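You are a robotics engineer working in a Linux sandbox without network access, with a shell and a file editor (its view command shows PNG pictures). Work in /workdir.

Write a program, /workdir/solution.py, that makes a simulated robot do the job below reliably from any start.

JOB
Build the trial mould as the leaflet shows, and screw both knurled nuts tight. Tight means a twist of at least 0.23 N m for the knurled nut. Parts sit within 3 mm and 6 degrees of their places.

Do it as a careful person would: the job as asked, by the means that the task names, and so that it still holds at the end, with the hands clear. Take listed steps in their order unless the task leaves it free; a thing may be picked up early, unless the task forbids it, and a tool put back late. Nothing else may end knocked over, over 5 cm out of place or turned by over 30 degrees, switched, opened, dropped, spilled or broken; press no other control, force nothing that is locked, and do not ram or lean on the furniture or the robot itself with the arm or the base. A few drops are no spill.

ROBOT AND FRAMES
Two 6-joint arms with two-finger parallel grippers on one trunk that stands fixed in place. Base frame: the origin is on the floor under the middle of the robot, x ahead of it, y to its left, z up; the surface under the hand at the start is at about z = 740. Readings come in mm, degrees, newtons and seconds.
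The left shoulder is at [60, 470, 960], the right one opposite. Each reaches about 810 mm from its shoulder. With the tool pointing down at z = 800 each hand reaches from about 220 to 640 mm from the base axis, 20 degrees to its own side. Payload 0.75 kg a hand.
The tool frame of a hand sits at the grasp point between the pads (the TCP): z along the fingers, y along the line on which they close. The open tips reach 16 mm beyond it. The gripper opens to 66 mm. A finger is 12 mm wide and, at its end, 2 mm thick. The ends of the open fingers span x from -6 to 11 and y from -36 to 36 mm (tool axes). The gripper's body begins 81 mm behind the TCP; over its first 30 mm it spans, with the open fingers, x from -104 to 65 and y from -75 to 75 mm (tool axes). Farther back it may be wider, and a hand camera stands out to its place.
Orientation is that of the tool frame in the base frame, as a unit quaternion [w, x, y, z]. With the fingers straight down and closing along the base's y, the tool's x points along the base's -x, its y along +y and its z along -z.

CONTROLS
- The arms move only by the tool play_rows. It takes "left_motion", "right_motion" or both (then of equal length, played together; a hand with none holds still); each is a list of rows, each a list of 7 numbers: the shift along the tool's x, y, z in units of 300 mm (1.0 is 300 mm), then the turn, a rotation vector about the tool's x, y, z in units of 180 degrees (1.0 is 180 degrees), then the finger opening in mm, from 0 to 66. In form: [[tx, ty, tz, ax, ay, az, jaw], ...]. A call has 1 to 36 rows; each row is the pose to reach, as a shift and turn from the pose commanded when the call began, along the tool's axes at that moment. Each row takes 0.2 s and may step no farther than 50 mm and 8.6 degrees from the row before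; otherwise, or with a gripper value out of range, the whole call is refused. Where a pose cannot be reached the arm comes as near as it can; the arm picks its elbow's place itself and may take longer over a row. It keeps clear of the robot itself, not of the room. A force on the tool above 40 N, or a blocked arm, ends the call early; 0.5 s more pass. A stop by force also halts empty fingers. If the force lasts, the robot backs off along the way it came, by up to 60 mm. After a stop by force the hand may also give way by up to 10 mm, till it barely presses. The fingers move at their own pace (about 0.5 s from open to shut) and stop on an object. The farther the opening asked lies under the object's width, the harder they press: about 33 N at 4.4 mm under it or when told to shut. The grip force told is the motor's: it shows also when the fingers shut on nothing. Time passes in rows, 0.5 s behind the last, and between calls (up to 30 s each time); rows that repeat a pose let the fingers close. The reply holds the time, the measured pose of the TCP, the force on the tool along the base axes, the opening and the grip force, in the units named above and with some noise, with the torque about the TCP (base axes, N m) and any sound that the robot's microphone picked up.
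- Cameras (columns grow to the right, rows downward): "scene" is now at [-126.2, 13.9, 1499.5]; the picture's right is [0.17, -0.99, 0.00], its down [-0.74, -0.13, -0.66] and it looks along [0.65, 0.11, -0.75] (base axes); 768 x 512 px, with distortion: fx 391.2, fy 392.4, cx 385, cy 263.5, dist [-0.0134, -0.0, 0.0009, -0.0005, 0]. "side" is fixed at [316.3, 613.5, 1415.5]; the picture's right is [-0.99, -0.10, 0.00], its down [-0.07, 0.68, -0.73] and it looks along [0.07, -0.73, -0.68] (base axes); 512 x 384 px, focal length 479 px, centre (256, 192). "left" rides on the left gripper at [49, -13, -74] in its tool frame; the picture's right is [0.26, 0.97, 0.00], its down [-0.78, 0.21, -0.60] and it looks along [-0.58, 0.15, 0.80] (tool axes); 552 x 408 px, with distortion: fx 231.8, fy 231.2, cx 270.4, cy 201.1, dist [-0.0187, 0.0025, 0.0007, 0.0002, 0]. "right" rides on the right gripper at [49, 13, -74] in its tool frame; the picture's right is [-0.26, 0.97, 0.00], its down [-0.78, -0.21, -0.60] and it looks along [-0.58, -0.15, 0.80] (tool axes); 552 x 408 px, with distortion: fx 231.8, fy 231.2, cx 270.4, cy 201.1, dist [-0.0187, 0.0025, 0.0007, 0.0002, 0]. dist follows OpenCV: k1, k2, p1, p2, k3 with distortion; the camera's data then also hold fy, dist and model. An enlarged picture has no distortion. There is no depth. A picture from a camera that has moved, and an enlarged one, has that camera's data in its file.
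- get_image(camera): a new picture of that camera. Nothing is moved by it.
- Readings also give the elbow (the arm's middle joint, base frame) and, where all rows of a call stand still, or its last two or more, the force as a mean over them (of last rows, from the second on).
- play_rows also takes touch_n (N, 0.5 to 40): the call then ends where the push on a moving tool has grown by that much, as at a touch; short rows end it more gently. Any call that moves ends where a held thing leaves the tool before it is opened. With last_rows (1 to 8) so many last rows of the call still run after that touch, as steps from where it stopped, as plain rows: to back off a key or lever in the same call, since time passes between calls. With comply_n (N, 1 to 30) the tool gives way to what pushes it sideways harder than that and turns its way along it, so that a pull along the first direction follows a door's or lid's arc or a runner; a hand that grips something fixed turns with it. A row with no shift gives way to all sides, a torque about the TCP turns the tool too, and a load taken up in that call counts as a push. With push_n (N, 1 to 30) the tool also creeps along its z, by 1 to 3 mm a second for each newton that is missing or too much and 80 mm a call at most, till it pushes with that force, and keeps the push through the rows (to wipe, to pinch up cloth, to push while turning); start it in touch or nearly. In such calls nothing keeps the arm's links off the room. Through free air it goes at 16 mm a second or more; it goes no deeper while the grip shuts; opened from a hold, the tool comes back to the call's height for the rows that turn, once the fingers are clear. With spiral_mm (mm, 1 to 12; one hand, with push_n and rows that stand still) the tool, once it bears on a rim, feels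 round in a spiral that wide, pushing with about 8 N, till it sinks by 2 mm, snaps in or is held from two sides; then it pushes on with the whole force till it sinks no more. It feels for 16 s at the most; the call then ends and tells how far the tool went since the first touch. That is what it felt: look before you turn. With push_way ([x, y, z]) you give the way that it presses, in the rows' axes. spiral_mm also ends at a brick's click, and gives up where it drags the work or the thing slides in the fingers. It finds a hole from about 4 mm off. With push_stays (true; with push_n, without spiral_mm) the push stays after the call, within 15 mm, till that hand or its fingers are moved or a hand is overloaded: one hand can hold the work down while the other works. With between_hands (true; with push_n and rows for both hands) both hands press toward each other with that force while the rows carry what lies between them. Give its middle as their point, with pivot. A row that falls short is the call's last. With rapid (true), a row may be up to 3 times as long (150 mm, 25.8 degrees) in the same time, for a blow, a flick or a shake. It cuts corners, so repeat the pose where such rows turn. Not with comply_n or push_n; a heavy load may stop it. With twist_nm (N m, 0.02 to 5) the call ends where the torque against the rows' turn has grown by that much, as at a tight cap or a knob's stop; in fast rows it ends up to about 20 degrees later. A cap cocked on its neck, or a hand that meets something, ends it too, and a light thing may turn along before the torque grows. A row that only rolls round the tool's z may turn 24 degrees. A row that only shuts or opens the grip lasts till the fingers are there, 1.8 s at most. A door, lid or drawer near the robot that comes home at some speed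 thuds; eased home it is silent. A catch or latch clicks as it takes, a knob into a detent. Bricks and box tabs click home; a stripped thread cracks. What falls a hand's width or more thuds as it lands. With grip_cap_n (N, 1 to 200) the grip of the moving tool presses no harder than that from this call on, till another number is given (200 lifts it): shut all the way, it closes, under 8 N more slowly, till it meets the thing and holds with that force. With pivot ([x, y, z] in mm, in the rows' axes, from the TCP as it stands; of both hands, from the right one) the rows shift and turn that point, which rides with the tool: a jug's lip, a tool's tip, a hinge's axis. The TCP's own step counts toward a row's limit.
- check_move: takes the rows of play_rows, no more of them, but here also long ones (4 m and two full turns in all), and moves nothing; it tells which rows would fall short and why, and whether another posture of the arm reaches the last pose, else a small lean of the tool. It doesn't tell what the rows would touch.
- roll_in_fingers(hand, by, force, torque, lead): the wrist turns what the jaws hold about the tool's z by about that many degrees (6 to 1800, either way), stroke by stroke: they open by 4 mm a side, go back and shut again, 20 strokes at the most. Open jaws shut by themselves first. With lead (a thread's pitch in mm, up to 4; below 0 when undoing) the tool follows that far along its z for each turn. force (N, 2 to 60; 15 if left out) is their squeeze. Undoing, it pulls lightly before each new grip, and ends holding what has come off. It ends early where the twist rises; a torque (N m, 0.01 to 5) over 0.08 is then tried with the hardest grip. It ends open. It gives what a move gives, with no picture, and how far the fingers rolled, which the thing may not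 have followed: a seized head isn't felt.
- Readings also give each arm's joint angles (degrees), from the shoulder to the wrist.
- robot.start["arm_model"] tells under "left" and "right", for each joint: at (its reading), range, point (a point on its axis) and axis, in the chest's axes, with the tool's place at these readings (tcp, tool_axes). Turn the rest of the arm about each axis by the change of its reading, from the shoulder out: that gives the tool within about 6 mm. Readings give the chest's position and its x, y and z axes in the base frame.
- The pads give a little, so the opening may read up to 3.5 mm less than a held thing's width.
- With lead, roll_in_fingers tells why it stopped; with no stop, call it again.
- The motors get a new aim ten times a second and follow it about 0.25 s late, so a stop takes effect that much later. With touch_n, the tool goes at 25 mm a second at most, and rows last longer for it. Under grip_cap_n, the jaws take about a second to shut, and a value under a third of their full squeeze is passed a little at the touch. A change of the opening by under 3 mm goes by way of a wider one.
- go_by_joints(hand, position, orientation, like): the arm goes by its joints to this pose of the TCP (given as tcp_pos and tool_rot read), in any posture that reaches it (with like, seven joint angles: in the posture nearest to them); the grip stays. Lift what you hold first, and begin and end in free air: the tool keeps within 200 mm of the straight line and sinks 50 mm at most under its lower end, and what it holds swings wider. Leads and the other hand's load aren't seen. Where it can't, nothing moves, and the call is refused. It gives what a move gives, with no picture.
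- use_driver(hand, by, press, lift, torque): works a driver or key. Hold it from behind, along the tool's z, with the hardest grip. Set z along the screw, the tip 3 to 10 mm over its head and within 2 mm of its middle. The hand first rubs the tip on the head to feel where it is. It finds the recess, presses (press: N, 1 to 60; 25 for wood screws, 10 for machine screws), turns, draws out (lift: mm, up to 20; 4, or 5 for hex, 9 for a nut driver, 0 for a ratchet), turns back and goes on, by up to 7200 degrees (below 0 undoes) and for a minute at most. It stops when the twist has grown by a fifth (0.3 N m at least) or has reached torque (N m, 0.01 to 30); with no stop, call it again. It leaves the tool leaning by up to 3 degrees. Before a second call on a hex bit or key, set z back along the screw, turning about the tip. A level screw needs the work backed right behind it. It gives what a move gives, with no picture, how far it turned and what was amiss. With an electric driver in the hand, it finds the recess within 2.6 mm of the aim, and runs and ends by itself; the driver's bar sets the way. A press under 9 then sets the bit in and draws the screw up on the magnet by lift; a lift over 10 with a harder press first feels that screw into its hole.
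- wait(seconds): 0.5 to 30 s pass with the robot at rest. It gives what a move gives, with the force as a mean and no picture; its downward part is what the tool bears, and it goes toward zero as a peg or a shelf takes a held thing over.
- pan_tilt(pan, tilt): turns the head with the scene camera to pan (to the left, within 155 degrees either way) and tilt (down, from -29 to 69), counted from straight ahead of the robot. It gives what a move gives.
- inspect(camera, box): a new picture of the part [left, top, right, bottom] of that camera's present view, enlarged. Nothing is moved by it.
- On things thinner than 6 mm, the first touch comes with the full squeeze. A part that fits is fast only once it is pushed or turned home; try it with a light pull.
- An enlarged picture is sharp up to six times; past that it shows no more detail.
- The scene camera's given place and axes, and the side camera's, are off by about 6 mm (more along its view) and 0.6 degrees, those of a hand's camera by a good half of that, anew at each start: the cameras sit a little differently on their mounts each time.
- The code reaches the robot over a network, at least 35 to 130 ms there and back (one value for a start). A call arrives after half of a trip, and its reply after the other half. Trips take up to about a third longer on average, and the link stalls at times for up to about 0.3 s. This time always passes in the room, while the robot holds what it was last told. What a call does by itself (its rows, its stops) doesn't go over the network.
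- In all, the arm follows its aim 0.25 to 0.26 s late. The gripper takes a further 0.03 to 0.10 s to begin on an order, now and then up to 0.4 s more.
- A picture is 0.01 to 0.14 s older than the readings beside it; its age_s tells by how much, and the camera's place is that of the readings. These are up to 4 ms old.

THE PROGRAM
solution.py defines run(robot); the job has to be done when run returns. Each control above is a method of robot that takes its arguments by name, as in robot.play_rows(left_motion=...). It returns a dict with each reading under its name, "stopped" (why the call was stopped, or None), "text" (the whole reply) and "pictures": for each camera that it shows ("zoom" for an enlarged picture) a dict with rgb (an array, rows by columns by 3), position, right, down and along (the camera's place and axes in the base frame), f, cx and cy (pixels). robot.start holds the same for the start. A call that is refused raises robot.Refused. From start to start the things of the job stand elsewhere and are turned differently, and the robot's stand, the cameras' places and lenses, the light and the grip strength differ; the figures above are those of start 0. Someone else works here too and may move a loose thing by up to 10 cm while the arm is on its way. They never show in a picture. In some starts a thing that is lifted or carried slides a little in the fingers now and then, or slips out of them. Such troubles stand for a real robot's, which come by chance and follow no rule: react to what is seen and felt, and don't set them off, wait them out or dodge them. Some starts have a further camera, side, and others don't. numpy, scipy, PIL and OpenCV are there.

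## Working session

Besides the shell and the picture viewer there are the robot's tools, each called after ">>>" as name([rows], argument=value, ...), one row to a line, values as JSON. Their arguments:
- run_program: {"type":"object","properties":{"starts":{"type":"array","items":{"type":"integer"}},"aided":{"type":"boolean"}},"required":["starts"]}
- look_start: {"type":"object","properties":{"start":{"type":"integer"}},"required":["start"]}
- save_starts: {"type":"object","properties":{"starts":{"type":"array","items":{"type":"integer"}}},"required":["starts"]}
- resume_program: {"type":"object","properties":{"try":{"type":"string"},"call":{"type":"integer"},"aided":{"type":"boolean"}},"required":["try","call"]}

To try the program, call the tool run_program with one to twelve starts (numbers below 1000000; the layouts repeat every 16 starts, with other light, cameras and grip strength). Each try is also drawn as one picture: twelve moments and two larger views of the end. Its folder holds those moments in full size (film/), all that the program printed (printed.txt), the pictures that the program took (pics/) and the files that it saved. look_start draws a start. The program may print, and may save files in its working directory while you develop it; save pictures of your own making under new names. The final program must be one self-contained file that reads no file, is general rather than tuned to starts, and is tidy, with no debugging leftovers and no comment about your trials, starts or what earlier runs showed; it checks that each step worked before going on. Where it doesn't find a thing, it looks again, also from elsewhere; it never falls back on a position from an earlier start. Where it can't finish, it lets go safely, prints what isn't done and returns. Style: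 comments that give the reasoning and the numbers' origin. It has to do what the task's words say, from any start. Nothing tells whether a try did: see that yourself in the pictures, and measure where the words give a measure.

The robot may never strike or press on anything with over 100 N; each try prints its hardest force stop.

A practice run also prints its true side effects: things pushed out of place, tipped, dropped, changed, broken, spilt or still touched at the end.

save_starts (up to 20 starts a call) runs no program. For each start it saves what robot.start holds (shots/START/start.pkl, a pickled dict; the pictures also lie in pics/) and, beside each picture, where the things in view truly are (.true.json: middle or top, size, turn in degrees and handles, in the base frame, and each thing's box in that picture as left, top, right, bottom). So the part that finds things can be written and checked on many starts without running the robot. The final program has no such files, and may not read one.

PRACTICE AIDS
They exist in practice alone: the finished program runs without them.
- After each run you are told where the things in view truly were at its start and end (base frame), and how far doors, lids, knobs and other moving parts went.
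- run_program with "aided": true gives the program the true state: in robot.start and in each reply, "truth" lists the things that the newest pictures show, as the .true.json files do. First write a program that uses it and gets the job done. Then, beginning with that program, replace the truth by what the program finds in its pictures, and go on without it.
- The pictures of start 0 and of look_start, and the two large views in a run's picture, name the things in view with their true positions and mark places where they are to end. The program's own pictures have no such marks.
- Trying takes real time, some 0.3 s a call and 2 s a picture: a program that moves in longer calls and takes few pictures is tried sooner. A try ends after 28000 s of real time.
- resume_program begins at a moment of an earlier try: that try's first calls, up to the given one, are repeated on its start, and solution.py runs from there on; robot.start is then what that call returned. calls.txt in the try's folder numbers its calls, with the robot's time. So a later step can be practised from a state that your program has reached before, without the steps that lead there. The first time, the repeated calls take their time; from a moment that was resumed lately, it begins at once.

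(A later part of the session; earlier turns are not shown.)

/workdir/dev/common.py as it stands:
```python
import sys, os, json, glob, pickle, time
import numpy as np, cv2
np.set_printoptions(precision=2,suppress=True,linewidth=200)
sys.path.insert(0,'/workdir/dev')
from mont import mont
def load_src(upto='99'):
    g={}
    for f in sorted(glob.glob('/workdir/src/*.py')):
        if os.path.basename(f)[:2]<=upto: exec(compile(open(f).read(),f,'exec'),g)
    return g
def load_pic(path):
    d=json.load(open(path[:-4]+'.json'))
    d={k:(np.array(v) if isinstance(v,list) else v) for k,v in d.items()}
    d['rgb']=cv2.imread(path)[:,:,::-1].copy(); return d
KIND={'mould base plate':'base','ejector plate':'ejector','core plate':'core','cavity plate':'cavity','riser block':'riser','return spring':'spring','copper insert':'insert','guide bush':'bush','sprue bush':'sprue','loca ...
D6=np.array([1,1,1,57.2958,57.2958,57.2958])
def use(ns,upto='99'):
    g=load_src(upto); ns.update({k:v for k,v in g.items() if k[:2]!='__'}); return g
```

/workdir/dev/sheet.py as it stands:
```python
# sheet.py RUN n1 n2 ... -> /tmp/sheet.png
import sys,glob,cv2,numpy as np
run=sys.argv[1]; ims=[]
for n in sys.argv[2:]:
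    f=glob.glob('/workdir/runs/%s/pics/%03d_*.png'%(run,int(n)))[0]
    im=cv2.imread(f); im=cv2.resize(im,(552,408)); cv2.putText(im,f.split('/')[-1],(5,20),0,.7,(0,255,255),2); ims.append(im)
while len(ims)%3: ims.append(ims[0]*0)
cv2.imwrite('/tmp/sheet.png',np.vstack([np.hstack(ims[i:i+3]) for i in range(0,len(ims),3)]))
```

View /tmp/sheet.png

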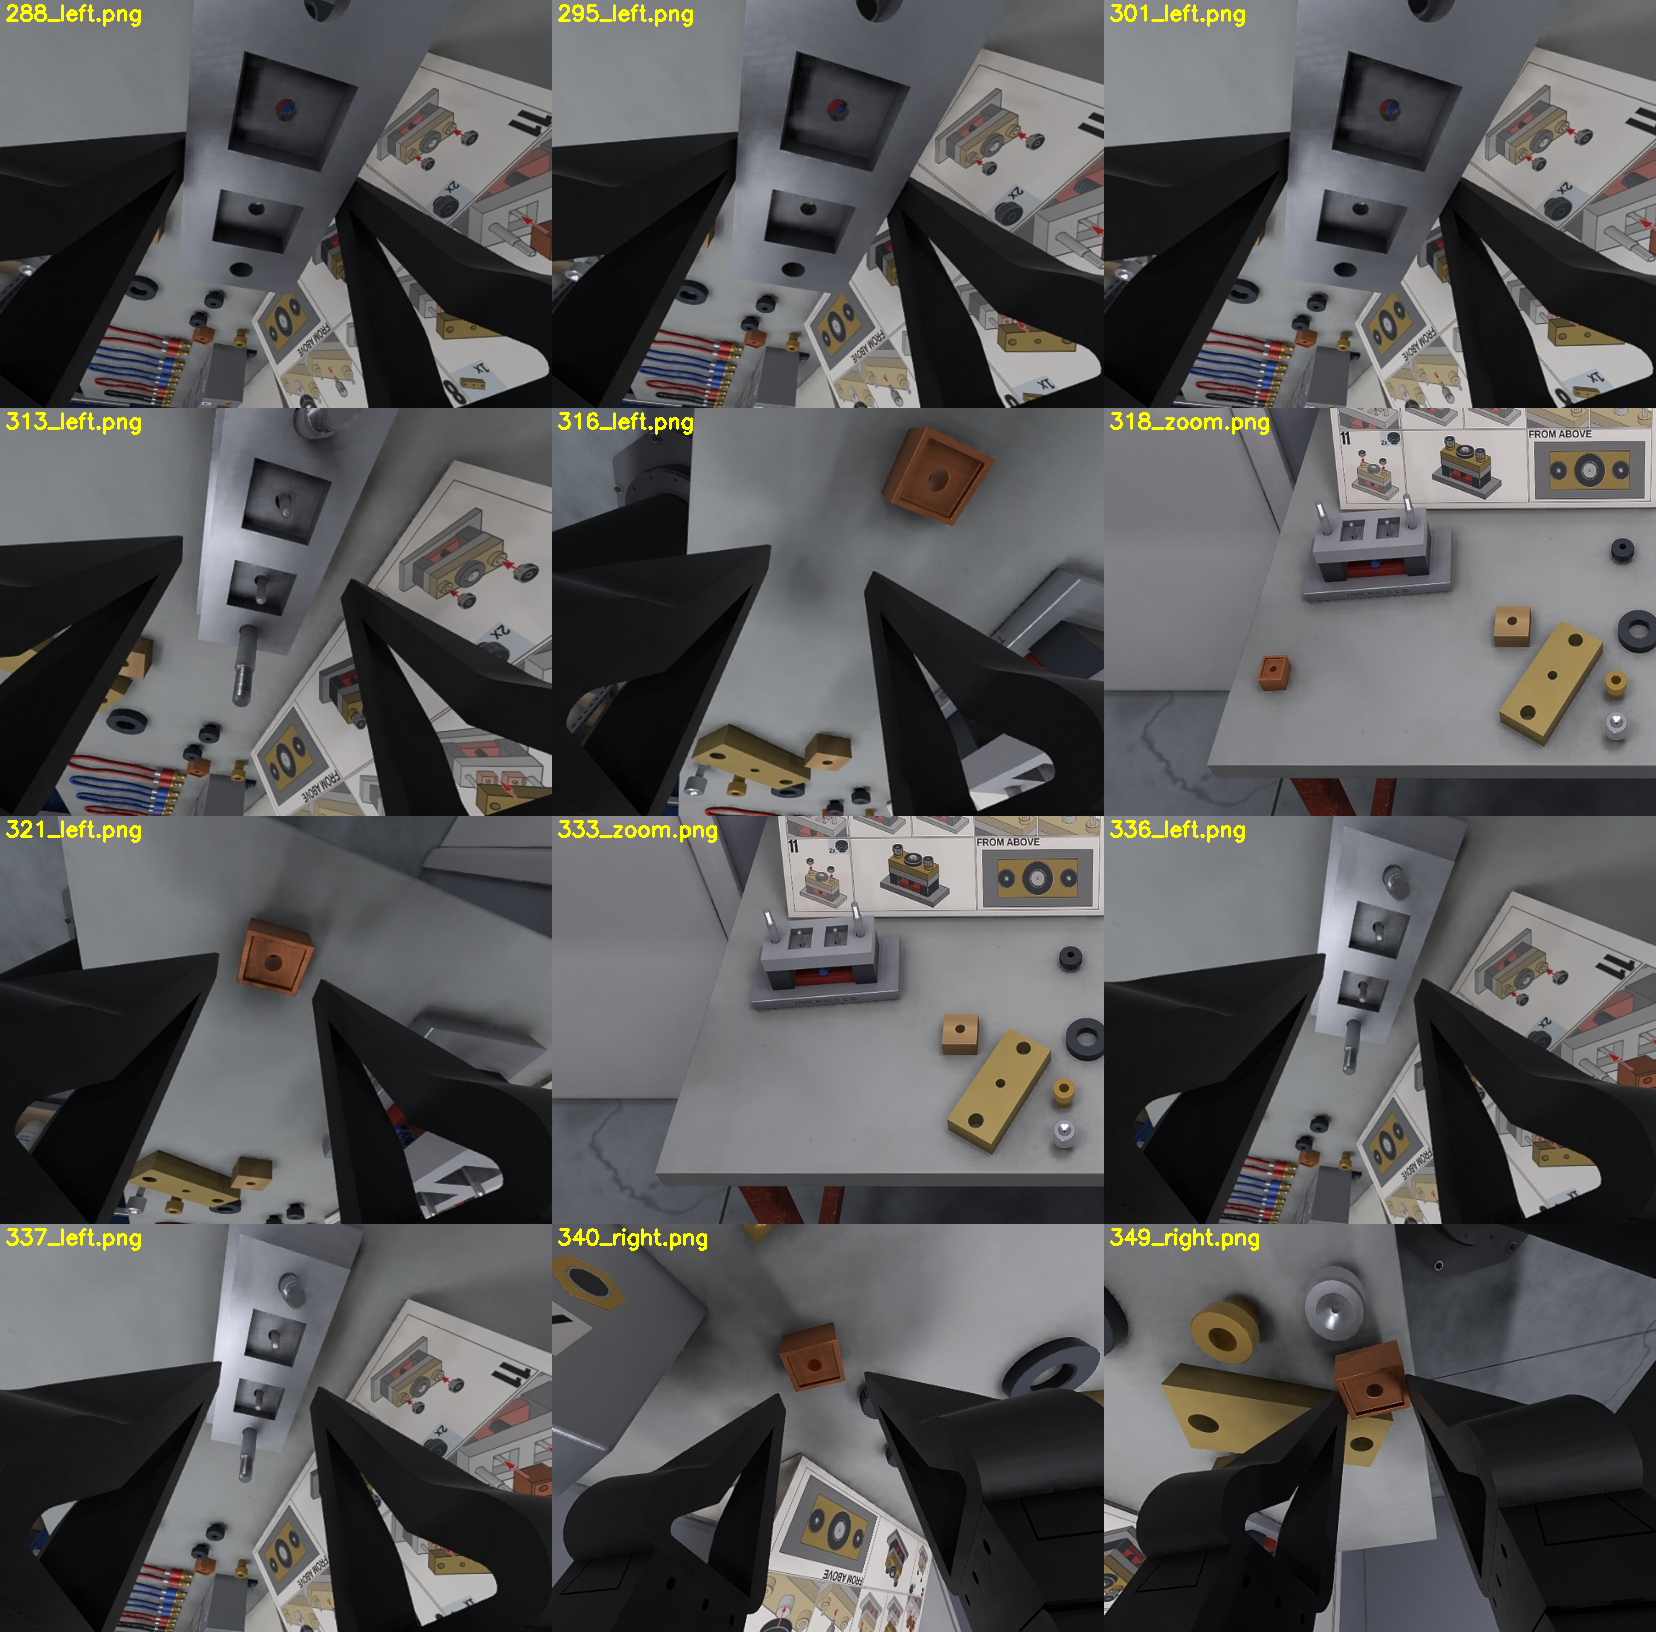

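```bash
cd /workdir && cat src/60_plan.py src/55_bench.py
```

```text
# --------------------------------------------------------------------------
# Planning grips, places on the table, and the base's way into reach
# --------------------------------------------------------------------------

# How a part may be held: the lines along which the fingers may close, its width
# there, and the fingertips' height over its underside. The first of each kind keeps
# the fingers clear of the mould when the part is home. ENDS is for one that lies.
Grip = collections.namedtuple("Grip", "lines width height")
LONG, ACROSS, ENDS = (np.array([axis, -axis]) for axis in np.eye(3))
ROUND = circle(0, 0, 1, 0, 36)
GRIPS = {
    "ejector": [Grip(ACROSS, 50, 3), Grip(LONG, 47, 45)],
    "spring": [Grip(ROUND, 14.2, 10), Grip(ENDS, 19, 5.5)],
    "riser": [Grip(ACROSS, 56, 19), Grip(LONG, 26, 19), Grip(ENDS, 32, 12)],
    "core": [Grip(ACROSS, 56, 3)],
    "insert": [Grip(ACROSS, 30, 13), Grip(LONG, 26, 10), Grip(ENDS, 19.5, 6)],
    "cavity": [Grip(ACROSS, 56, 3)],
    "bush": [Grip(ROUND, 24, 17.5), Grip(ENDS, 26, 9)],
    "sprue": [Grip(ROUND, 24, 18.5), Grip(ENDS, 30, 11)],
    "ring": [Grip(ROUND, 50, 2)],
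    "nut": [Grip(ROUND, 27.6, 8), Grip(ENDS, 16.6, 4.3)],
}
PLAY = 10                   # mm that the fingers open wider than the part
TILTS = (0, 12, -12, 24, -24, 35, -35, 44, -44)     # beyond these the palm meets the table
UPRIGHT_REACH = 548         # from the shoulder, with the tool upright over the pillars

# A way to do something, with the loose parts that have to go first. Costs are
# counted so that setting a small part aside is 2.
Hold = collections.namedtuple("Hold", "tool grip in_way cost")
Shift = collections.namedtuple("Shift", "arm hold pose in_way cost")
Tow = collections.namedtuple("Tow", "arm hitch poses in_way cost")


def bother(parts):
    """The cost of setting parts aside. There is little room for large ones, and
    none is to be moved to and fro for ever."""
    return sum(max(2, part.shape.radius / 14) * max(1, part.set_aside) ** 2 for part in parts)


def marks(parts, mm):
    """A map with one bit for each part, set within mm of it."""
    return sum((footprint([part], mm).astype(np.int32) << k for k, part in enumerate(parts)),
               np.zeros(MAP_SIZE, np.int32))


def marked(parts, bits):
    return [part for k, part in enumerate(parts) if bits >> k & 1]


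def strain(arm, T):
    """The cost of a nearly straight arm, a tilted tool and a rolled wrist."""
    return (max(0, stretch(arm.shoulder, T) - 545) / 25 + ((180 - lean_of(T)) / 30) ** 1.5
            + (inverse(arm.shoulder, T)[5] / 200) ** 2)


class Planner:
    """Finds ways to grip and move one part. Pinned parts have to stay, and
    the bodies given as mould stand in for the mould as it is now. In a cramped
    spot, all tilts are tried, higher grips too, and the palm may come closer."""

    def __init__(self, bench, part, pinned=(), mould=None, cramped=False):
        self.bench, self.part, self.cramped = bench, part, cramped
        self.movable = [p for p in bench.loose if p not in (part, *pinned, *bench.stuck)]
        self.staying = [p for p in bench.parts if p is not part and p not in self.movable]
        if mould is not None:
            self.staying = [p for p in self.staying if p not in bench.mould] + mould
        self.relief = Relief(bench.foreign, self.staying)

    def hindrance(self, arm, T, points):
        """What it costs to have the gripper at T, and the loose parts in its way.
        From 5 mm of clearance on, the arm's scatter matters little."""
        if not (arm.reaches(T) and arm.reaches(raised(T, 40))):
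            return np.inf, []
        points = apply(T, points)
        cost = {8: 0, 5: 0.3, 3: 1.2, 1.5: 3, 0: np.inf}[self.relief.clearance(points)]
        if self.cramped and (depth := self.relief.depth(points, 1.5)) <= 4:
            cost = min(cost, 4 + max(depth, 0))
        low = points[points[:, 2] < TABLE + 70]
        gaps = {p: p.distance(low) for p in self.movable if norm(p.middle - T[:3, 3]) < 250}
        cost += sum(max(0, 8 - mm) / 6 for mm in gaps.values())
        return cost + strain(arm, T), [p for p, mm in gaps.items() if mm < 3.5]

    def hold(self, arm, grips, tilt=0, pose=None):
        """The best way for an arm to grip the part at this tilt, or None."""
        best, pose = Hold(None, None, [], np.inf), self.part.pose if pose is None else pose
        for rank, grip in enumerate(grips):
            points, tips = gripper_skin(grip.width + PLAY), apply(pose, (0, 0, grip.height))
            if lean_of(pose) > 30:
                # Tilted pads reach 6 mm below their middle, which is to lie on the part.
                tips = apply(pose, (0, 0, min(grip.height + 4, self.part.shape.high[2] - 5)))
                tips[2] = max(tips[2] - 6, TABLE + 2.5)
            for x, y, z in grip.lines @ pose[:3, :3].T:
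                if abs(z) > 0.1:
                    continue
                T = tool_at(tips, np.degrees(np.arctan2(-x, y)), tilt)
                cost, in_way = self.hindrance(arm, T, points)
                # A quarter turn that is left to make outweighs an awkward move.
                cost += bother(in_way) + 0.4 * rank + lean_of(self.rest_for(pose, T)) / 10
                if cost < best.cost:
                    best = Hold(T, grip, in_way, cost)
        return best if best.grip else None

    def rest_for(self, pose, T):
        """The attitude nearest to upright in which the part can be set down after
        a grip at T. Tilting the tool from one limit to the other is a quarter turn."""
        back = -pose[:3, :3].T @ T[:3, 2]
        steep = np.cos(np.radians(91 - max(TILTS)))
        if back[2] > steep:
            return np.eye(4)
        # Held by its ends, or too steeply while upside down, it stays as it lies.
        if norm(back[:2]) < steep or abs(T[:3, 1] @ pose[:3, 2]) > 0.9:
            return resting(self.part.shape, pose[:3, :3])
        return resting(self.part.shape, rot(np.pi / 2 * unit(np.cross(back, (0, 0, 1)))))

    def places(self, keep_out, wish):
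        """Places on the table as rows of cost, x, y, yaw and the marks of the
        parts in the way. Room around counts, and so does the wish for x and y."""
        shape, period = self.part.shape, KINDS[self.part.kind].period
        allowed = self.bench.free & ~footprint(self.staying) & ~keep_out
        least, room = room_in(allowed), room_in(allowed & ~footprint(self.movable))
        others = marks(self.movable, 9)
        xy = np.argwhere(least[::10, ::10] > shape.high[:2].min() + 6) * 10 + MAP_CORNER
        under = shape.points[::24] * (1, 1, 0)
        found = []
        for yaw in np.arange(0, max(period, 1), 15):
            at = cells(xy[:, None] + (np.vstack([under, under / 3]) @ turn(2, yaw).T)[:, :2])
            met = np.bitwise_or.reduce(others[at], 1)
            cost = ((28 - np.minimum(room[at].min(1), 28)) / 10 + wish(xy)
                    + norm(xy - self.part.place[:2]) / 400
                    + sum(bother([p]) * (met >> k & 1) for k, p in enumerate(self.movable)))
            found.append(np.c_[cost, xy, np.full(len(xy), yaw), met][least[at].min(1) > 6])
        return np.vstack(found)

    def shift(self, arms, keep_out, far_cost):
        """The best way to set the part down elsewhere, or None. It keeps its tilt
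        to the fingers, so the hold has to suit both places. The first arm is to
        take it up later; a place beyond that one's reach costs far_cost."""
        def beyond(xy):
            first, second = (arm.distance(xy) > UPRIGHT_REACH + 10 for arm in arms)
            return first * (far_cost + 2 * second)

        @functools.lru_cache(None)
        def next_grip(x, y, yaw):
            near = [arm for arm in arms if arm.distance((x, y)) <= UPRIGHT_REACH + 10]
            if not near:
                return 0
            hold = later.hold(near[0], GRIPS[self.part.kind][:1], 0, upright(x, y, TABLE, yaw))
            return min(hold.cost, 20) / 2 if hold and hold.cost < 2.5 + bother(hold.in_way) else 15

        def next_turn(pose):
            holds = (later.hold(arm, GRIPS[self.part.kind], s * max(TILTS), pose)
                     for arm in arms for s in BOTH)
            return min([20] + [hold.cost for hold in holds if hold])

        later = Planner(self.bench, self.part, mould=[self.bench.finished])
        best = Shift(None, None, None, [], np.inf)
        period = KINDS[self.part.kind].period
        turns = np.arange(0, 360, period or 30)
        places = self.places(keep_out, beyond)
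        costs, x, y, yaw, met = np.repeat(places, len(turns), 0).T
        yaw = yaw + np.tile(turns, len(places))
        tilts, grips = TILTS, GRIPS[self.part.kind]
        if self.cramped:
            tilts = range(min(TILTS), max(TILTS) + 1, 2)
            grips = grips + [grip._replace(height=grip.height + 3.5) for grip in grips]
        for tilt, arm in itertools.product(tilts, arms):
            hold = self.hold(arm, grips, tilt)
            if hold is None:
                continue
            rest = self.rest_for(self.part.pose, hold.tool)
            tool = rest @ inv(self.part.pose) @ hold.tool
            points = gripper_skin(hold.grip.width + PLAY)
            wrist = apply(tool, (0, 0, -HAND))
            reach = np.hypot(arm.distance(riding(np.c_[x, y, np.radians(yaw)], [wrist])[:, 0]),
                             TABLE + wrist[2] - arm.shoulder[2])
            bound = (costs + hold.cost + np.maximum(0, reach - 545) / 25
                     + (abs(tilt) / 30) ** 1.5 + lean_of(rest) / 36)
            for i in [i for i in np.argsort(bound) if reach[i] < arm.STRETCH][:200]:
                if bound[i] > best.cost - 0.1:
                    break
                pose = upright(x[i], y[i], TABLE, yaw[i])
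                cost, near = self.hindrance(arm, pose @ tool, points)
                in_way = hold.in_way + marked(self.movable, int(met[i]))
                near = [p for p in near if p not in in_way]
                cost += costs[i] + hold.cost + bother(near)
                if cost < best.cost and lean_of(rest) > 30:
                    cost += next_turn(pose @ rest)
                elif cost < best.cost:
                    cost += next_grip(x[i], y[i], yaw[i] % period if period else 0)
                if cost < best.cost:
                    best = Shift(arm, hold, pose @ rest, in_way + near, cost)
        return best if best.arm else None

    def tow(self, arm, points, reach):
        """The cheapest way, of two straight stretches, to pull a plate by the near
        one of its pillars, holes or pockets till these points of it are in reach."""
        part, step, steps, margin = self.part, 8, np.arange(40), 12
        hitch = min((s * (EJECTOR_PIN if part.kind == "core" else PILLAR) for s in BOTH),
                    key=lambda x: arm.distance(apply(part.pose, (x, 0, 0))))
        first, length, second = np.array(list(itertools.product(
            range(-90, 91, 15), range(0, 20, 3), range(-135, 136, 15)))).T[..., None]
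        heading = np.radians(yaw_of(part.pose) + 180 * (hitch < 0)
                             + np.where(steps < length, first, second))
        states = trailer(part, hitch, step * np.dstack([np.cos(heading), np.sin(heading)]))
        there = arm.distance(riding(states, points)).max(-1) <= reach
        last = there.argmax(1)
        # Pushed rather than pulled, a plate would swing round unforeseeably.
        pushed = np.cos(heading - states[..., 2]) * np.sign(hitch) < -0.1
        pushed &= steps <= last[:, None]
        # Where the plate stands now there is room, however close its neighbours are.
        elsewhere = ~footprint([part], 5)
        staying = [p for p in self.staying if not {p, part} <= set(self.bench.mould)]
        barred = grown(~self.bench.free | footprint(staying), margin) & elsewhere
        others = marks(self.movable, margin + 3) * elsewhere
        outline = part.shape.points[part.shape.points[:, 2] == 0][::20]
        best = Tow(None, hitch, [], [], np.inf)
        for i in np.flatnonzero(there.any(1) & ~pushed.any(1)):
            way = states[i, :last[i] + 1]
            at = cells(riding(way, outline))
            in_way = marked(self.movable, np.bitwise_or.reduce(others[at], None))
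            cost = (bother(in_way) + len(way) * step / 50
                    + abs(np.degrees(way[-1, 2]) - yaw_of(part.pose)) / 30)
            if cost < best.cost and not barred[at].any():
                best = Tow(arm, hitch, [upright(x, y, TABLE, np.degrees(yaw)) for x, y, yaw in way],
                           in_way, cost)
        return best if best.arm else None


def trailer(part, hitch, moves):
    """Where a plate goes when its point at x = hitch is moved by these steps
    (ways x steps x 2): its x, y and yaw in radians after each. Friction spread
    evenly under it resists a turn as if it acted at 0.53 of the half diagonal."""
    c = 0.53 * norm(part.shape.high[:2])
    at = apply(part.pose, (hitch, 0, 0))[:2] + np.cumsum(moves, 1)
    yaw, yaws = np.full(len(moves), np.radians(yaw_of(part.pose))), []
    for dx, dy in moves.transpose(1, 2, 0):
        yaw = yaw + hitch * (np.cos(yaw) * dy - np.sin(yaw) * dx) / (hitch ** 2 + c ** 2)
        yaws.append(yaw)
    yaws = np.array(yaws).T
    return np.dstack([at - hitch * np.dstack([np.cos(yaws), np.sin(yaws)]), yaws])


def riding(states, points):
    """Points (x, y) of a plate at each of its states (x, y, yaw)."""
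    c, s = np.cos(states[..., 2:]), np.sin(states[..., 2:])
    x, y = np.asarray(points, float)[:, :2].T
    return np.stack([states[..., :1] + c * x - s * y, states[..., 1:2] + s * x + c * y], -1)


# --------------------------------------------------------------------------
# A map of the bench, a cell to the millimetre
# --------------------------------------------------------------------------

MAP_CORNER, MAP_SIZE = np.array([100, -700]), np.array([800, 1400])


def cells(P):
    """The map's rows and columns under points."""
    index = np.clip(np.rint(np.asarray(P)[..., :2] - MAP_CORNER), 0, MAP_SIZE - 1).astype(int)
    return index[..., 0], index[..., 1]


def paint(image, corners, value=1):
    """Fills what lies under the hull of these corners."""
    outline = cv2.convexHull(np.column_stack(cells(corners)[::-1]).astype(np.int32))
    return cv2.fillConvexPoly(image, outline, value)


def footprint(bodies, grow=0):
    mask = np.zeros(MAP_SIZE, np.uint8)
    for body in bodies:
        paint(mask, apply(body.pose, body.shape.corners))
    return grown(mask, grow)


def grown(mask, mm):
    return room_in(mask == 0) <= mm


def room_in(mask):
    """For each cell, how far the nearest one outside the mask is."""
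    return cv2.distanceTransform(mask.astype(np.uint8), cv2.DIST_L2, 5)


class Relief:
    """The heights of all that stands on the table. Nothing overhangs in it, so
    a pose that is clear can be reached from straight above."""

    CLEARANCES = (8, 5, 3, 1.5)

    def __init__(self, foreign, bodies):
        heights = np.zeros(MAP_SIZE, np.uint8)
        solids = [apply(b.pose, corners) for b in bodies for corners in b.shape.solids]
        for corners in sorted(solids, key=lambda c: c[:, 2].max()):
            paint(heights, corners, int(np.clip(corners[:, 2].max() - TABLE + 0.5, 1, 255)))
        self.grown = {0: np.maximum(heights, foreign)}

    def depth(self, points, mm):
        """By how much the points would have to rise to clear all by mm."""
        if mm not in self.grown:
            self.grown[mm] = cv2.dilate(self.grown[0], disc(mm + 0.5))
        heights = self.grown[mm][cells(points)].astype(float)
        return (TABLE + heights + mm * (heights > 0) - points[..., 2]).max()

    def clearance(self, points):
        return next((mm for mm in self.CLEARANCES if self.depth(points, mm) <= 0), 0)


class Bench:
    """The parts, the free table, and the heights of what doesn't belong to the job."""

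    def __init__(self):
        self.parts = []
        self.mould = []                 # the base and what has been fitted to it
        self.stuck = []                 # loose parts that plans have to go round, for now
        self.finished = None            # the room that the mould will take in the end
        self.work_area = np.zeros(MAP_SIZE, bool)
        self.free = None                # where parts may be set down, once it is charted
        self.foreign = np.zeros(MAP_SIZE, np.uint8)
        self.decoys = {}                # by kind, other things of its colour

    def of_kind(self, kind):
        return [part for part in self.parts if part.kind == kind]

    @property
    def loose(self):
        return [part for part in self.parts if part not in self.mould and part.kind != "block"]

    @property
    def fixed(self):
        return [part for part in self.parts if part not in self.loose]

    @property
    def lacking(self):
        """The kind of each part whose place isn't known."""
        return [kind for kind in KINDS for _ in range(KINDS[kind].count - len(self.of_kind(kind)))]

    @property
    def step(self):
        """The leaflet's next step, or None."""
        return STEPS[len(self.mould) - 1] if len(self.mould) <= len(STEPS) else None

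    @property
    def step_lacks(self):
        """Whether the base, or the part for the next step, has yet to be found."""
        kinds = [part.kind for part in self.loose]
        return not self.mould or self.step is not None and self.step.kind not in kinds

    def seat(self, step):
        holder = self.of_kind(step.on)[0]
        yaw = yaw_of(holder.pose if KINDS[step.on].period else self.mould[0].pose)
        return upright(*apply(holder.pose, step.seat), yaw)

    def move(self, part, pose, doubt):
        """Notes a new pose of a part; the base takes the whole mould along."""
        change = pose @ inv(part.pose)
        for member in self.mould if part in self.mould else [part]:
            member.pose = change @ member.pose
        part.doubt = doubt

    def vacant(self, kind, point):
        """Whether no other thing was seen there that could pass for such a part.
        That is known only if all of its kind had been found for the chart."""
        return kind not in self.decoys or not self.foreign[cells(point)] and all(
            norm(spot - point) > 12 for spot in self.decoys[kind])

    def relief(self, without=()):
        return Relief(self.foreign, [part for part in self.parts if part not in without])

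    def chart(self, view):
        """Works out the free table from an overview whose parts are known."""
        x, y = np.indices(MAP_SIZE) + MAP_CORNER[:, None, None]
        uv = view.project(np.dstack([x, y, np.full(x.shape, TABLE)])).astype(np.float32)

        def on_map(mask):
            return cv2.remap(mask.astype(np.uint8), uv, None, cv2.INTER_NEAREST)

        # The edges of a part's shadow, and its reflection, reach 10 pixels out.
        table = on_map(view.bare | silhouette(view, self.parts, 10))
        # What is broad and has table in front of it stands up, like the leaflet;
        # what is broad and hasn't lies beyond the table's edge.
        broad = cv2.morphologyEx(1 - table, cv2.MORPH_OPEN, disc(22))
        tall = broad * (np.cumsum(table, 0) > 60)
        # The pillars hide strips of the leaflet, and cut off the table between them.
        for operation, width in zip((cv2.MORPH_OPEN, cv2.MORPH_CLOSE, cv2.MORPH_OPEN),
                                    (15, 61, 85)):
            tall = cv2.morphologyEx(tall, operation, np.ones((1, width), np.uint8))
        table |= on_map(view.plain & silhouette(view, self.of_kind("base"), 45))
        # Specks and the edges of shadows are thinner than the hoses, which lie flat.
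        other = cv2.morphologyEx(1 - table, cv2.MORPH_OPEN, disc(3))
        # Parts stand on the table, so it surely lies between them.
        self.work_area |= grown(paint(np.zeros(MAP_SIZE, np.uint8), np.vstack(
            [apply(part.pose, part.shape.corners) for part in self.parts])), 30)
        self.free = self.work_area & (other == 0) & (tall == 0)
        # The leaflet, behind the middle of the parts, leans back by 30 degrees;
        # the boxes beside it are 90 mm high and have another leaflet behind them.
        depth = np.cumsum(tall, 0, int)
        _, labels = cv2.connectedComponents((tall * (depth < 60)).astype(np.uint8))
        behind = labels[:, int(np.nonzero(self.work_area)[1].mean())].max()
        leaflet = (labels == behind).any(0) & (behind > 0)
        height = np.where(leaflet, 15 + 1.75 * depth, np.maximum(91, 1.75 * (depth - 60)))
        if leaflet.any():
            # Its top is nearer to the camera, but it is no wider than its foot.
            foot = tall.argmax(0)
            height[:, leaflet & (foot > np.median(foot[leaflet]) + 25)] = 0
        self.foreign = np.uint8(np.where(tall, np.minimum(height, 255), 20 * (other > broad)))
        # The hoses' brass ends, for one, look much like a guide bush that lies.
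        self.decoys = {kind: [spot for spot in view.spots(kind, view.likeness(kind), self.parts)
                              if not self.work_area[cells(spot)]]
                       for kind in KINDS if kind not in self.lacking}
        # The robot keeps its hands this far from its own stand.
        self.foreign[:205 - MAP_CORNER[0]] = 130
```

```bash
cd /workdir && cat src/25_parts.py; python dev/sheet.py 036_start111 441 452 455 470 498 502
```

```text
# --------------------------------------------------------------------------
# The parts. Sizes in mm, measured in enlarged pictures; each shape's origin is
# the middle of its underside.
# --------------------------------------------------------------------------

TABLE = 740.0
BOTH = (1, -1)
PILLAR = 50.0               # the pillars stand this far from the middle, along x
PILLARS = [(s * PILLAR, 0, 0) for s in BOTH]
GUIDE_PIN = 16.0            # the springs' pins, along y
EJECTOR_PIN = 21.0          # the ejector's pins and the inserts' pockets, along x


def slab(length, width, height):
    return box(-length / 2, length / 2, -width / 2, width / 2, 0, height)


SHAPES = {
    "base": Shape(
        [slab(176, 84, 15)],
        [(s * PILLAR, 0, [(4.9, 16), (4.9, 94), (4, 94), (4, 109.7), (3.4, 110.8)]) for s in BOTH]
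        + [(0, s * GUIDE_PIN, [(3.7, 16), (3.7, 43.6), (3, 44.4)]) for s in BOTH]
        + [(s * PILLAR, -s * 19, [(2.2, 16), (2.2, 22)]) for s in BOTH]),
    "ejector": Shape(
        [slab(70, 50, 11.7)],
        [(s * EJECTOR_PIN, 0, [(2.4, 11.7), (2.4, 58.5), (1.6, 59.5)]) for s in BOTH],
        [(0, s * GUIDE_PIN, 4.6, 11.7) for s in BOTH]),
    "spring": Shape([], [(0, 0, [(7.1, 0.5), (7.1, 18.6)])], [(0, 0, 5.1, 18.6)]),
    "riser": Shape([slab(26, 56, 32)], [],
                   [(0, y, r, z) for y, r in ((-19, 3.6), (0, 5.5), (19, 3.6)) for z in (0, 32)]),
    "core": Shape(
        [slab(128, 56, 18)], [], [(s * PILLAR, 0, 5.3, 18) for s in BOTH],
        [rectangle(-13.3, 13.3, -15.3, 15.3, 18) + (s * EJECTOR_PIN, 0, 0) for s in BOTH]),
    "insert": Shape([slab(26, 30, 19.5)], [], [(0, 0, 3.7, 0), (0, 0, 3.7, 17)],
                    [rectangle(-11, 11, -12.6, 12.6, 19.5)], sunk=2.5),
    "cavity": Shape([slab(128, 56, 20)], [],
                    [(s * PILLAR, 0, 8.2, 20) for s in BOTH] + [(0, 0, 5.2, 20)]),
    "bush": Shape([], [(0, 0, [(7.9, 0.6), (7.9, 15.8), (11.9, 15.8), (11.9, 25.7)])],
                  [(0, 0, 5.3, 0.6), (0, 0, 5.3, 26)]),
    "sprue": Shape([], [(0, 0, [(4.9, 0.6), (4.9, 15.5), (11.8, 15.5), (11.8, 29), (11, 29.7)])],
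                   [(0, 0, 7, 29.7)]),
    "ring": Shape([], [(0, 0, [(24.9, 0), (24.9, 10.4)])], [(0, 0, 12.7, 10.4)]),
    "nut": Shape([], [(0, 0, [(8.2, 0), (8.2, 7), (13.9, 7), (13.9, 16.6)])],
                 [(0, 0, 4, 0), (0, 0, 4, 16.6)]),
    "block": Shape([slab(40, 40, 19)], [], [(0, 0, 5.5, 19)]),
}
TALLEST = 60.0              # of the loose parts
PILLAR_TOP = 111.0
TIGHT, JUST_TIGHT = 0.34, 0.26      # N m: half more than the 0.23 asked, and 0.03 more
WEIGHTS = collections.defaultdict(lambda: 0.3, ejector=1.0, riser=3.0, core=3.3, cavity=3.3)
FINISHED = Shape([slab(176, 84, 16), slab(128, 56, 97), slab(128, 28, 113)])

# How a part that has slipped may come to rest, besides upright: turned about its
# x (0) or y (1) axis by so many degrees. The odd angles are for a part that lies
# on both its rims.
FALLS = {
    "spring": [(1, 90)],
    "riser": [(0, 90), (1, 90)],
    "insert": [(0, 90), (1, 90), (1, 180)],
    "bush": [(1, 76), (1, 90), (1, 180)],
    "sprue": [(1, 66), (1, 90), (1, 180)],
    "nut": [(1, 51), (1, 90), (1, 180)],
}


def resting(shape, R):
    """The pose of a shape in the attitude R on level ground, its middle over the origin."""
    return frame(R, np.r_[-(R @ shape.middle)[:2], -(shape.corners @ R[2]).min()])


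def rests_of(kind):
    return [np.eye(4)] + [resting(SHAPES[kind], turn(*fall)) for fall in FALLS.get(kind, [])]


# The leaflet's steps. A part's seat is given on the part that locates it; entry
# is the height over the seat at which it first meets pins or the rim of a hole.
Step = collections.namedtuple("Step", "kind on seat entry")
STEPS = (
    [Step("ejector", "base", (0, 0, 16), 28.5)]
    + [Step("spring", "base", (0, s * GUIDE_PIN, 28), 16.5) for s in BOTH]
    + [Step("riser", "base", (s * PILLAR, 0, 16), 95) for s in BOTH]
    + [Step("core", "base", (0, 0, 48), 63)]
    + [Step("insert", "core", (s * EJECTOR_PIN, 0, 8), 19.5) for s in BOTH]
    + [Step("cavity", "base", (0, 0, 66), 45)]
    + [Step("bush", "base", (s * PILLAR, 0, 70), 41) for s in BOTH]
    + [Step("sprue", "cavity", (0, 0, 4.5), 15.5)]
    + [Step("ring", "sprue", (0, 0, 15.5), 14.5)]
    + [Step("nut", "base", (s * PILLAR, 0, 96), 15) for s in BOTH])

# Colours as logarithms of their ratio to the table's, which takes out light and
# colour cast: brightness, red over green, green over blue; then their spreads.
STEEL = np.array([[-0.1, -0.02, -0.05], [0.4, 0.035, 0.03]])
BLACK = np.array([[-1.0, -0.04, -0.09], [0.5, 0.08, 0.1]])
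RED = np.array([[-0.8, 1.0, 0.08], [0.6, 0.35, 0.18]])
BLUE = np.array([[-0.75, -0.3, -0.55], [0.6, 0.2, 0.27]])
BRASS = np.array([[-0.45, 0.17, 0.56], [0.7, 0.07, 0.25]])
COPPER = np.array([[-0.5, 0.46, 0.42], [0.7, 0.14, 0.2]])
TAN = np.array([[-0.25, 0.24, 0.36], [0.6, 0.08, 0.14]])

# For each kind: its name, how many there are, its colour, and the turn after
# which it looks the same again (0 for round things).
Kind = collections.namedtuple("Kind", "name count colour period")
KINDS = {
    "cavity": Kind("cavity plate", 1, BRASS, 180),
    "core": Kind("core plate", 1, STEEL, 180),
    "base": Kind("base plate", 1, STEEL, 180),
    "ejector": Kind("ejector plate", 1, RED, 180),
    "riser": Kind("riser block", 2, BLACK, 180),
    "ring": Kind("locating ring", 1, BLACK, 0),
    "block": Kind("wooden block", 1, TAN, 90),
    "insert": Kind("copper insert", 2, COPPER, 180),
    "nut": Kind("knurled nut", 2, BLACK, 0),
    "bush": Kind("guide bush", 2, BRASS, 0),
    "spring": Kind("return spring", 2, BLUE, 0),
    "sprue": Kind("sprue bush", 1, STEEL, 0),
}
```

View /tmp/sheet.png

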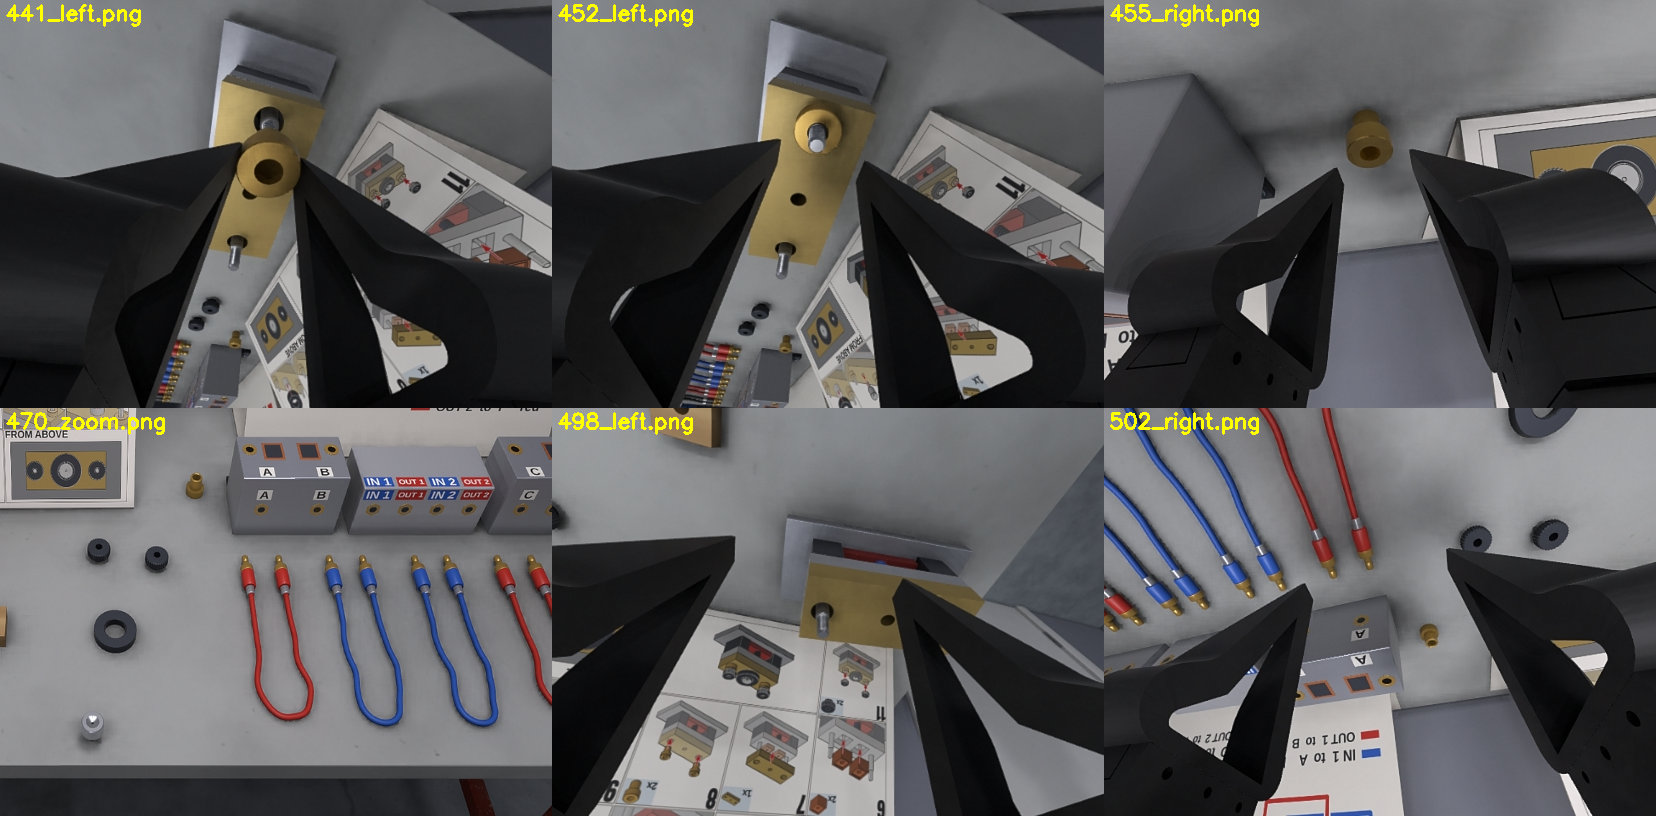

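```bash
cd /workdir && cat dev/tail.py | head -150; cat dev/t_fall.py; ls runs/*/rec.pkl | wc -l
```

```text
# ---- development instrumentation (not part of the final program)
import pickle, time, traceback, sys
np.set_printoptions(precision=1, suppress=True, linewidth=220)
D6 = np.array([1, 1, 1, 57.3, 57.3, 57.3])
LOGF = open('log.txt', 'w'); REC = []; COUNT = collections.Counter()
def log(*a):
    _print('%4d' % (len(REC) + OFFSET), *a, file=LOGF, flush=True)
def _draw(view, bodies, others, k=2):
    im = (255 * (view.rgb[:, :, ::-1] / 255.) ** 0.8).astype(np.uint8)
    im = cv2.resize(im, None, fx=k, fy=k, interpolation=cv2.INTER_CUBIC)
    for b in bodies:
        t = Trace(view, b, others)
        if len(t):
            for (u, v), s in zip((t.pixels()[1] + 0.5) * k - 0.5, t.agreement()):
                cv2.circle(im, (int(round(u)), int(round(v))), 1 if k > 1 else 0, (0, 255, 0) if s > 0.5 else (255, 0, 255), -1)
    return im
class Spy:
    def __init__(self, robot):
        self.robot, self.start, self.Refused = robot, robot.start, robot.Refused
    def __getattr__(self, name):
        def call(**k):
            try:
                r = getattr(self.robot, name)(**k)
            except self.Refused as e:
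                log('REFUSED', name, e); REC.append((name, k, str(e))); raise
            REC.append((name, k, r)); COUNT[name] += 1
            if name == 'roll_in_fingers' or r.get('stopped') or 'sound' in r['text'].lower():
                log(name, {a: b for a, b in k.items() if 'motion' not in a}, 'STOP', r.get('stopped'), '|', ' / '.join(l for l in r['text'].split('\n') if not l.startswith(('left_', 'right_', 'chest', 'head', 'time')))[:500])
            return r
        return call
def wrapm(cls, name):
    def deco(f):
        old = getattr(cls, name)
        setattr(cls, name, lambda self, *a, **k: f(old, self, *a, **k))
    return deco
@wrapm(Eyes, 'look')
def _(old, self, arm, *a, **k):
    before = arm.tool; grip = arm.grip if arm.held else None; t0 = time.process_time()
    shown = old(self, arm, *a, **k)
    log('  look', arm.hand[0], 'innov', gap(before, arm.tool) * D6, 'grip', gap(grip, arm.grip) * D6 if arm.held else '',
        'held %.2f/%d' % agreement([arm.view], [arm.held], arm.in_view) if arm.held else '', ' '.join('%s%d/%d' % (p.kind[:2].upper() if p in self.bench.mould else p.kind[:2], 100 * s[0], s[1]) for p, s in shown.items()))
    cv2.imwrite('v%04d.jpg' % (len(REC) + OFFSET), _draw(arm.view, [b for b in arm.in_view if isinstance(b, Part)], arm.in_view))
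    return shown
@wrapm(Arm, 'follow')
def _(old, self, path, *a, **k):
    sag = self.sag.copy()
    try:
        return old(self, path, *a, **k)
    finally:
        with np.printoptions(precision=2):
            log('    follow', self.hand[0], len(path), 'to', self.read[:3, 3].round(), 'miss', (gap(forward(self.shoulder, path[-1]), self.read) * D6).round(1), 'sag', sag, 'F', np.array(self.reply[self.hand + '_ft_force']), 'w', self.width)
@wrapm(Arm, 'stir')
def _(old, self, r, d):
    b = self.read; old(self, r, d); log('  STIR', r, 'at %.1f' % ((self.calibration.true(b) @ self.grip)[2, 3] - TABLE), 'moved', gap(b, self.read) * D6)
@wrapm(Arm, 'peck')
def _(old, self, T, *a):
    old(self, T, *a); log('  PECK off', (gap(T, self.tool) * D6))
@wrapm(Hands, 'sink')
def _(old, self, arm, home, short):
    a = (gap(home, arm.tool @ arm.grip) * D6)[:3]
    old(self, arm, home, short); log('  sunk', arm.held.kind, 'from', a, 'short %.1f' % short, (gap(home, arm.tool @ arm.grip) * D6))
@wrapm(Eyes, 'height_on_pins')
def _(old, self, *a):
    share, part = old(self, *a); log('  on pins %.2f' % share, part and gap(self.bench.seat(self.bench.step), part.pose) * D6); return share, part
@wrapm(Overview, 'find')
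def _(old, self, kind, *a, **k):
    m, p = old(self, kind, *a, **k)
    if len(REC) + OFFSET > 8 or m < 0.45: log('  find', kind, '%.2f' % m, p and p.place, p and round(lean_of(p.pose)))
    return m, p
@wrapm(Job, 'survey')
def _(old, self):
    _save(self, 's%04d.z' % (len(REC) + OFFSET)); log('SURVEY', self.bench.lacking); before = list(self.bench.parts); old(self)
    truth = [t for n, k, r in REC[-8:] if isinstance(r, dict) for t in r.get('truth', [])]
    def near(p):
        t = min((t for t in truth[::-1] if t['name'] == p.name), key=lambda t: norm(p.middle - t['centre']), default=None)
        return '%s lean %d/%s off %.0f' % (p.kind, lean_of(p.pose), t and t.get('tilt'), norm(p.middle - t['centre']) if t else -1)
    log('  surveyed', self.bench.lacking, [near(p) for p in self.bench.parts if p not in before])
_print = print
def print(*a):
    log('PRINT', *a); _print(*[str(x)[:110] for x in a])
@wrapm(Arm, 'set_jaw')
def _(old, self, w, **k):
    b = self.read; old(self, w, **k); log('    jaw', w, '->', self.width, self.reply[self.hand + '_gripper_force'], 'moved', gap(b, self.read) * D6)
for _n in ('pick', 'carry', 'tow', 'fit'):
    @wrapm(Hands, _n)
    def _(old, self, *a, _n=_n, **k):
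        log(_n.upper(), *[x.kind if isinstance(x, (Part, Step)) else x.hand if isinstance(x, Arm) else
                          'tilt %d at %s' % (round(180 - lean_of(x.tool)), x.tool[:3, 3]) if isinstance(x, Hold) else
                          'to %s lean %d>%d' % (x.pose[:2, 3], lean_of(a[0].pose), lean_of(x.pose)) if isinstance(x, Shift) else '%d steps to %s %d' % (len(x.poses), x.poses[-1][:2, 3], yaw_of(x.poses[-1])) if isinstance(x, Tow) else x for x in a])
        return old(self, *a, **k)
@wrapm(Hands, 'tighten')
def _(old, self, arm, idle):
    n = len(REC); r = old(self, arm, idle)
    log('  TIGHTEN', '%.2f' % r, 'idle %.2f' % idle, 'roll %.0f' % arm.q[5], ' '.join('%d' % (-100 * arm.read[:3, 2] @ x[2][arm.hand + '_wrist_torque']) for x in REC[n:])); return r
@wrapm(Eyes, 'lies_otherwise')
def _(old, self, part, *a):
    b = lean_of(part.pose); r = old(self, part, *a); log('  attitude', part.kind, r, '%d>%d' % (b, lean_of(part.pose))); return r
import io, base64, zlib
def _save(job, f):
    names = {id(v): k for k, v in globals().items() if isinstance(v, (type, Shape)) and getattr(v, '__module__', '') == Job.__module__}
    names.update({id(v): 'SHAPES["%s"]' % k for k, v in SHAPES.items()})
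    class P(pickle.Pickler):
        def persistent_id(self, o):
            return 'SPY[0]' if isinstance(o, Spy) else 'None' if isinstance(o, (View, Trace)) or isinstance(o, dict) and 'rgb' in o else names.get(id(o))
    b = io.BytesIO(); P(b).dump(job); open(f, 'wb').write(zlib.compress(b.getvalue(), 1))
def _load(data):
    class U(pickle.Unpickler):
        def persistent_load(self, k): return eval(k)
    return U(io.BytesIO(zlib.decompress(data))).load()
SPY = [None]; STATE = None; OFFSET = 0
@wrapm(Job, 'advance')
def _(old, self):
    _save(self, 's%04d.z' % (len(REC) + OFFSET)); return old(self)
EXP = None
_run = run
def run(robot):
    SPY[0] = Spy(robot)
    try:
        if STATE:
            job = _load(base64.b64decode(STATE)); job.begun = True; job.bench.__dict__.setdefault('stuck', []); job.bench.__dict__.setdefault('decoys', {k: [] for k in KINDS}); job.bench.foreign[:105] = 130; [(p.__dict__.setdefault('strayed', False), p.__dict__.setdefault('set_aside', 0)) for p in job.bench.parts]; [a.take(a.reply) for a in job.arms]; job.build(); job.finish()
        elif EXP:
            EXP(Job(SPY[0]))
        else:
            _run(SPY[0])
    except Exception:
        log('CRASH', ' < '.join('%s:%d' % (f.name, f.lineno) for f in traceback.extract_tb(sys.exc_info()[2])[::-1] if f.name not in ('_', '<lambda>')), repr(sys.exc_info()[1])); print(repr(sys.exc_info()[1])[:200])
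    print(sum(COUNT.values()), 'calls', COUNT['get_image'] + COUNT['inspect'], 'pics cpu %.0f' % time.process_time())
    pickle.dump((robot.start, REC, STATE, OFFSET), open('rec.pkl', 'wb'))
# t_fall.py LAYOUTS: every small part is tipped over just before its turn; how many moves right it?
import sys; sys.path.insert(0,'/workdir/dev')
from common import *
import t_map
g=load_src('60'); exec('class Hands: pass\n'+open('/workdir/src/80_job.py').read(),g); globals().update({k:v for k,v in g.items() if k[:2]!='__'})
class FA(Arm):
    def __init__(s,side): s.shoulder=np.array([60,470.*side,960]); s.hand='LR'[side<0]; s.side=side
ORDER='ejector spring spring riser riser core insert insert cavity bush bush sprue ring nut nut'.split()
class F(Job):
    def __init__(s,b): s.bench=b; s.arms=[FA(1),FA(-1)]; s.log=[]; s.n=0; s.quiet=True
    def carry(s,p,sh):
        s.n+=1
        if not s.quiet: s.log.append('%s%s(%d>%d,%.0f)'%(sh.arm.hand,p.kind[:2],round(180-lean_of(sh.hold.tool)),round(lean_of(sh.pose)),sh.cost))
        p.pose=sh.pose
    def tow(s,p,t): p.pose=t.poses[-1]
for s in map(int,sys.argv[1:]):
    rng=np.random.default_rng(s)
    b0,v=t_map.get(s); b=Bench(); b.__dict__.update(b0.__dict__); b.foreign[:105]=130; b.parts=[Part(p.kind,p.pose) for p in b.parts]; b.stuck=[]; b.mould=b.of_kind('base'); t0=time.time(); J=F(b)
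    for i in range(15):
        if J.base_in_reach(): break
    for k in ORDER:
        p=min([q for q in b.loose if q.kind==k],key=lambda q:J.builder.distance(q.place))
        J.quiet=k not in FALLS
        if k in FALLS:
            r=rests_of(k)[1+rng.integers(len(FALLS[k]))]; p.pose=upright(*p.place[:2],TABLE,rng.uniform(0,360))@r; J.log.append('\n   %s%d %s:'%(k,lean_of(r),p.place[:2].round()))
        try:
            for i in range(9):
                if J.fitting_hold(p): break
            else: J.log.append('??'+k)
        except Trouble as e: J.log.append('!! '+str(e))
        b.parts.remove(p); b.stuck.clear()
    print(s,'%.0fs'%(time.time()-t0),J.n,' '.join(J.log),flush=True)
46
```

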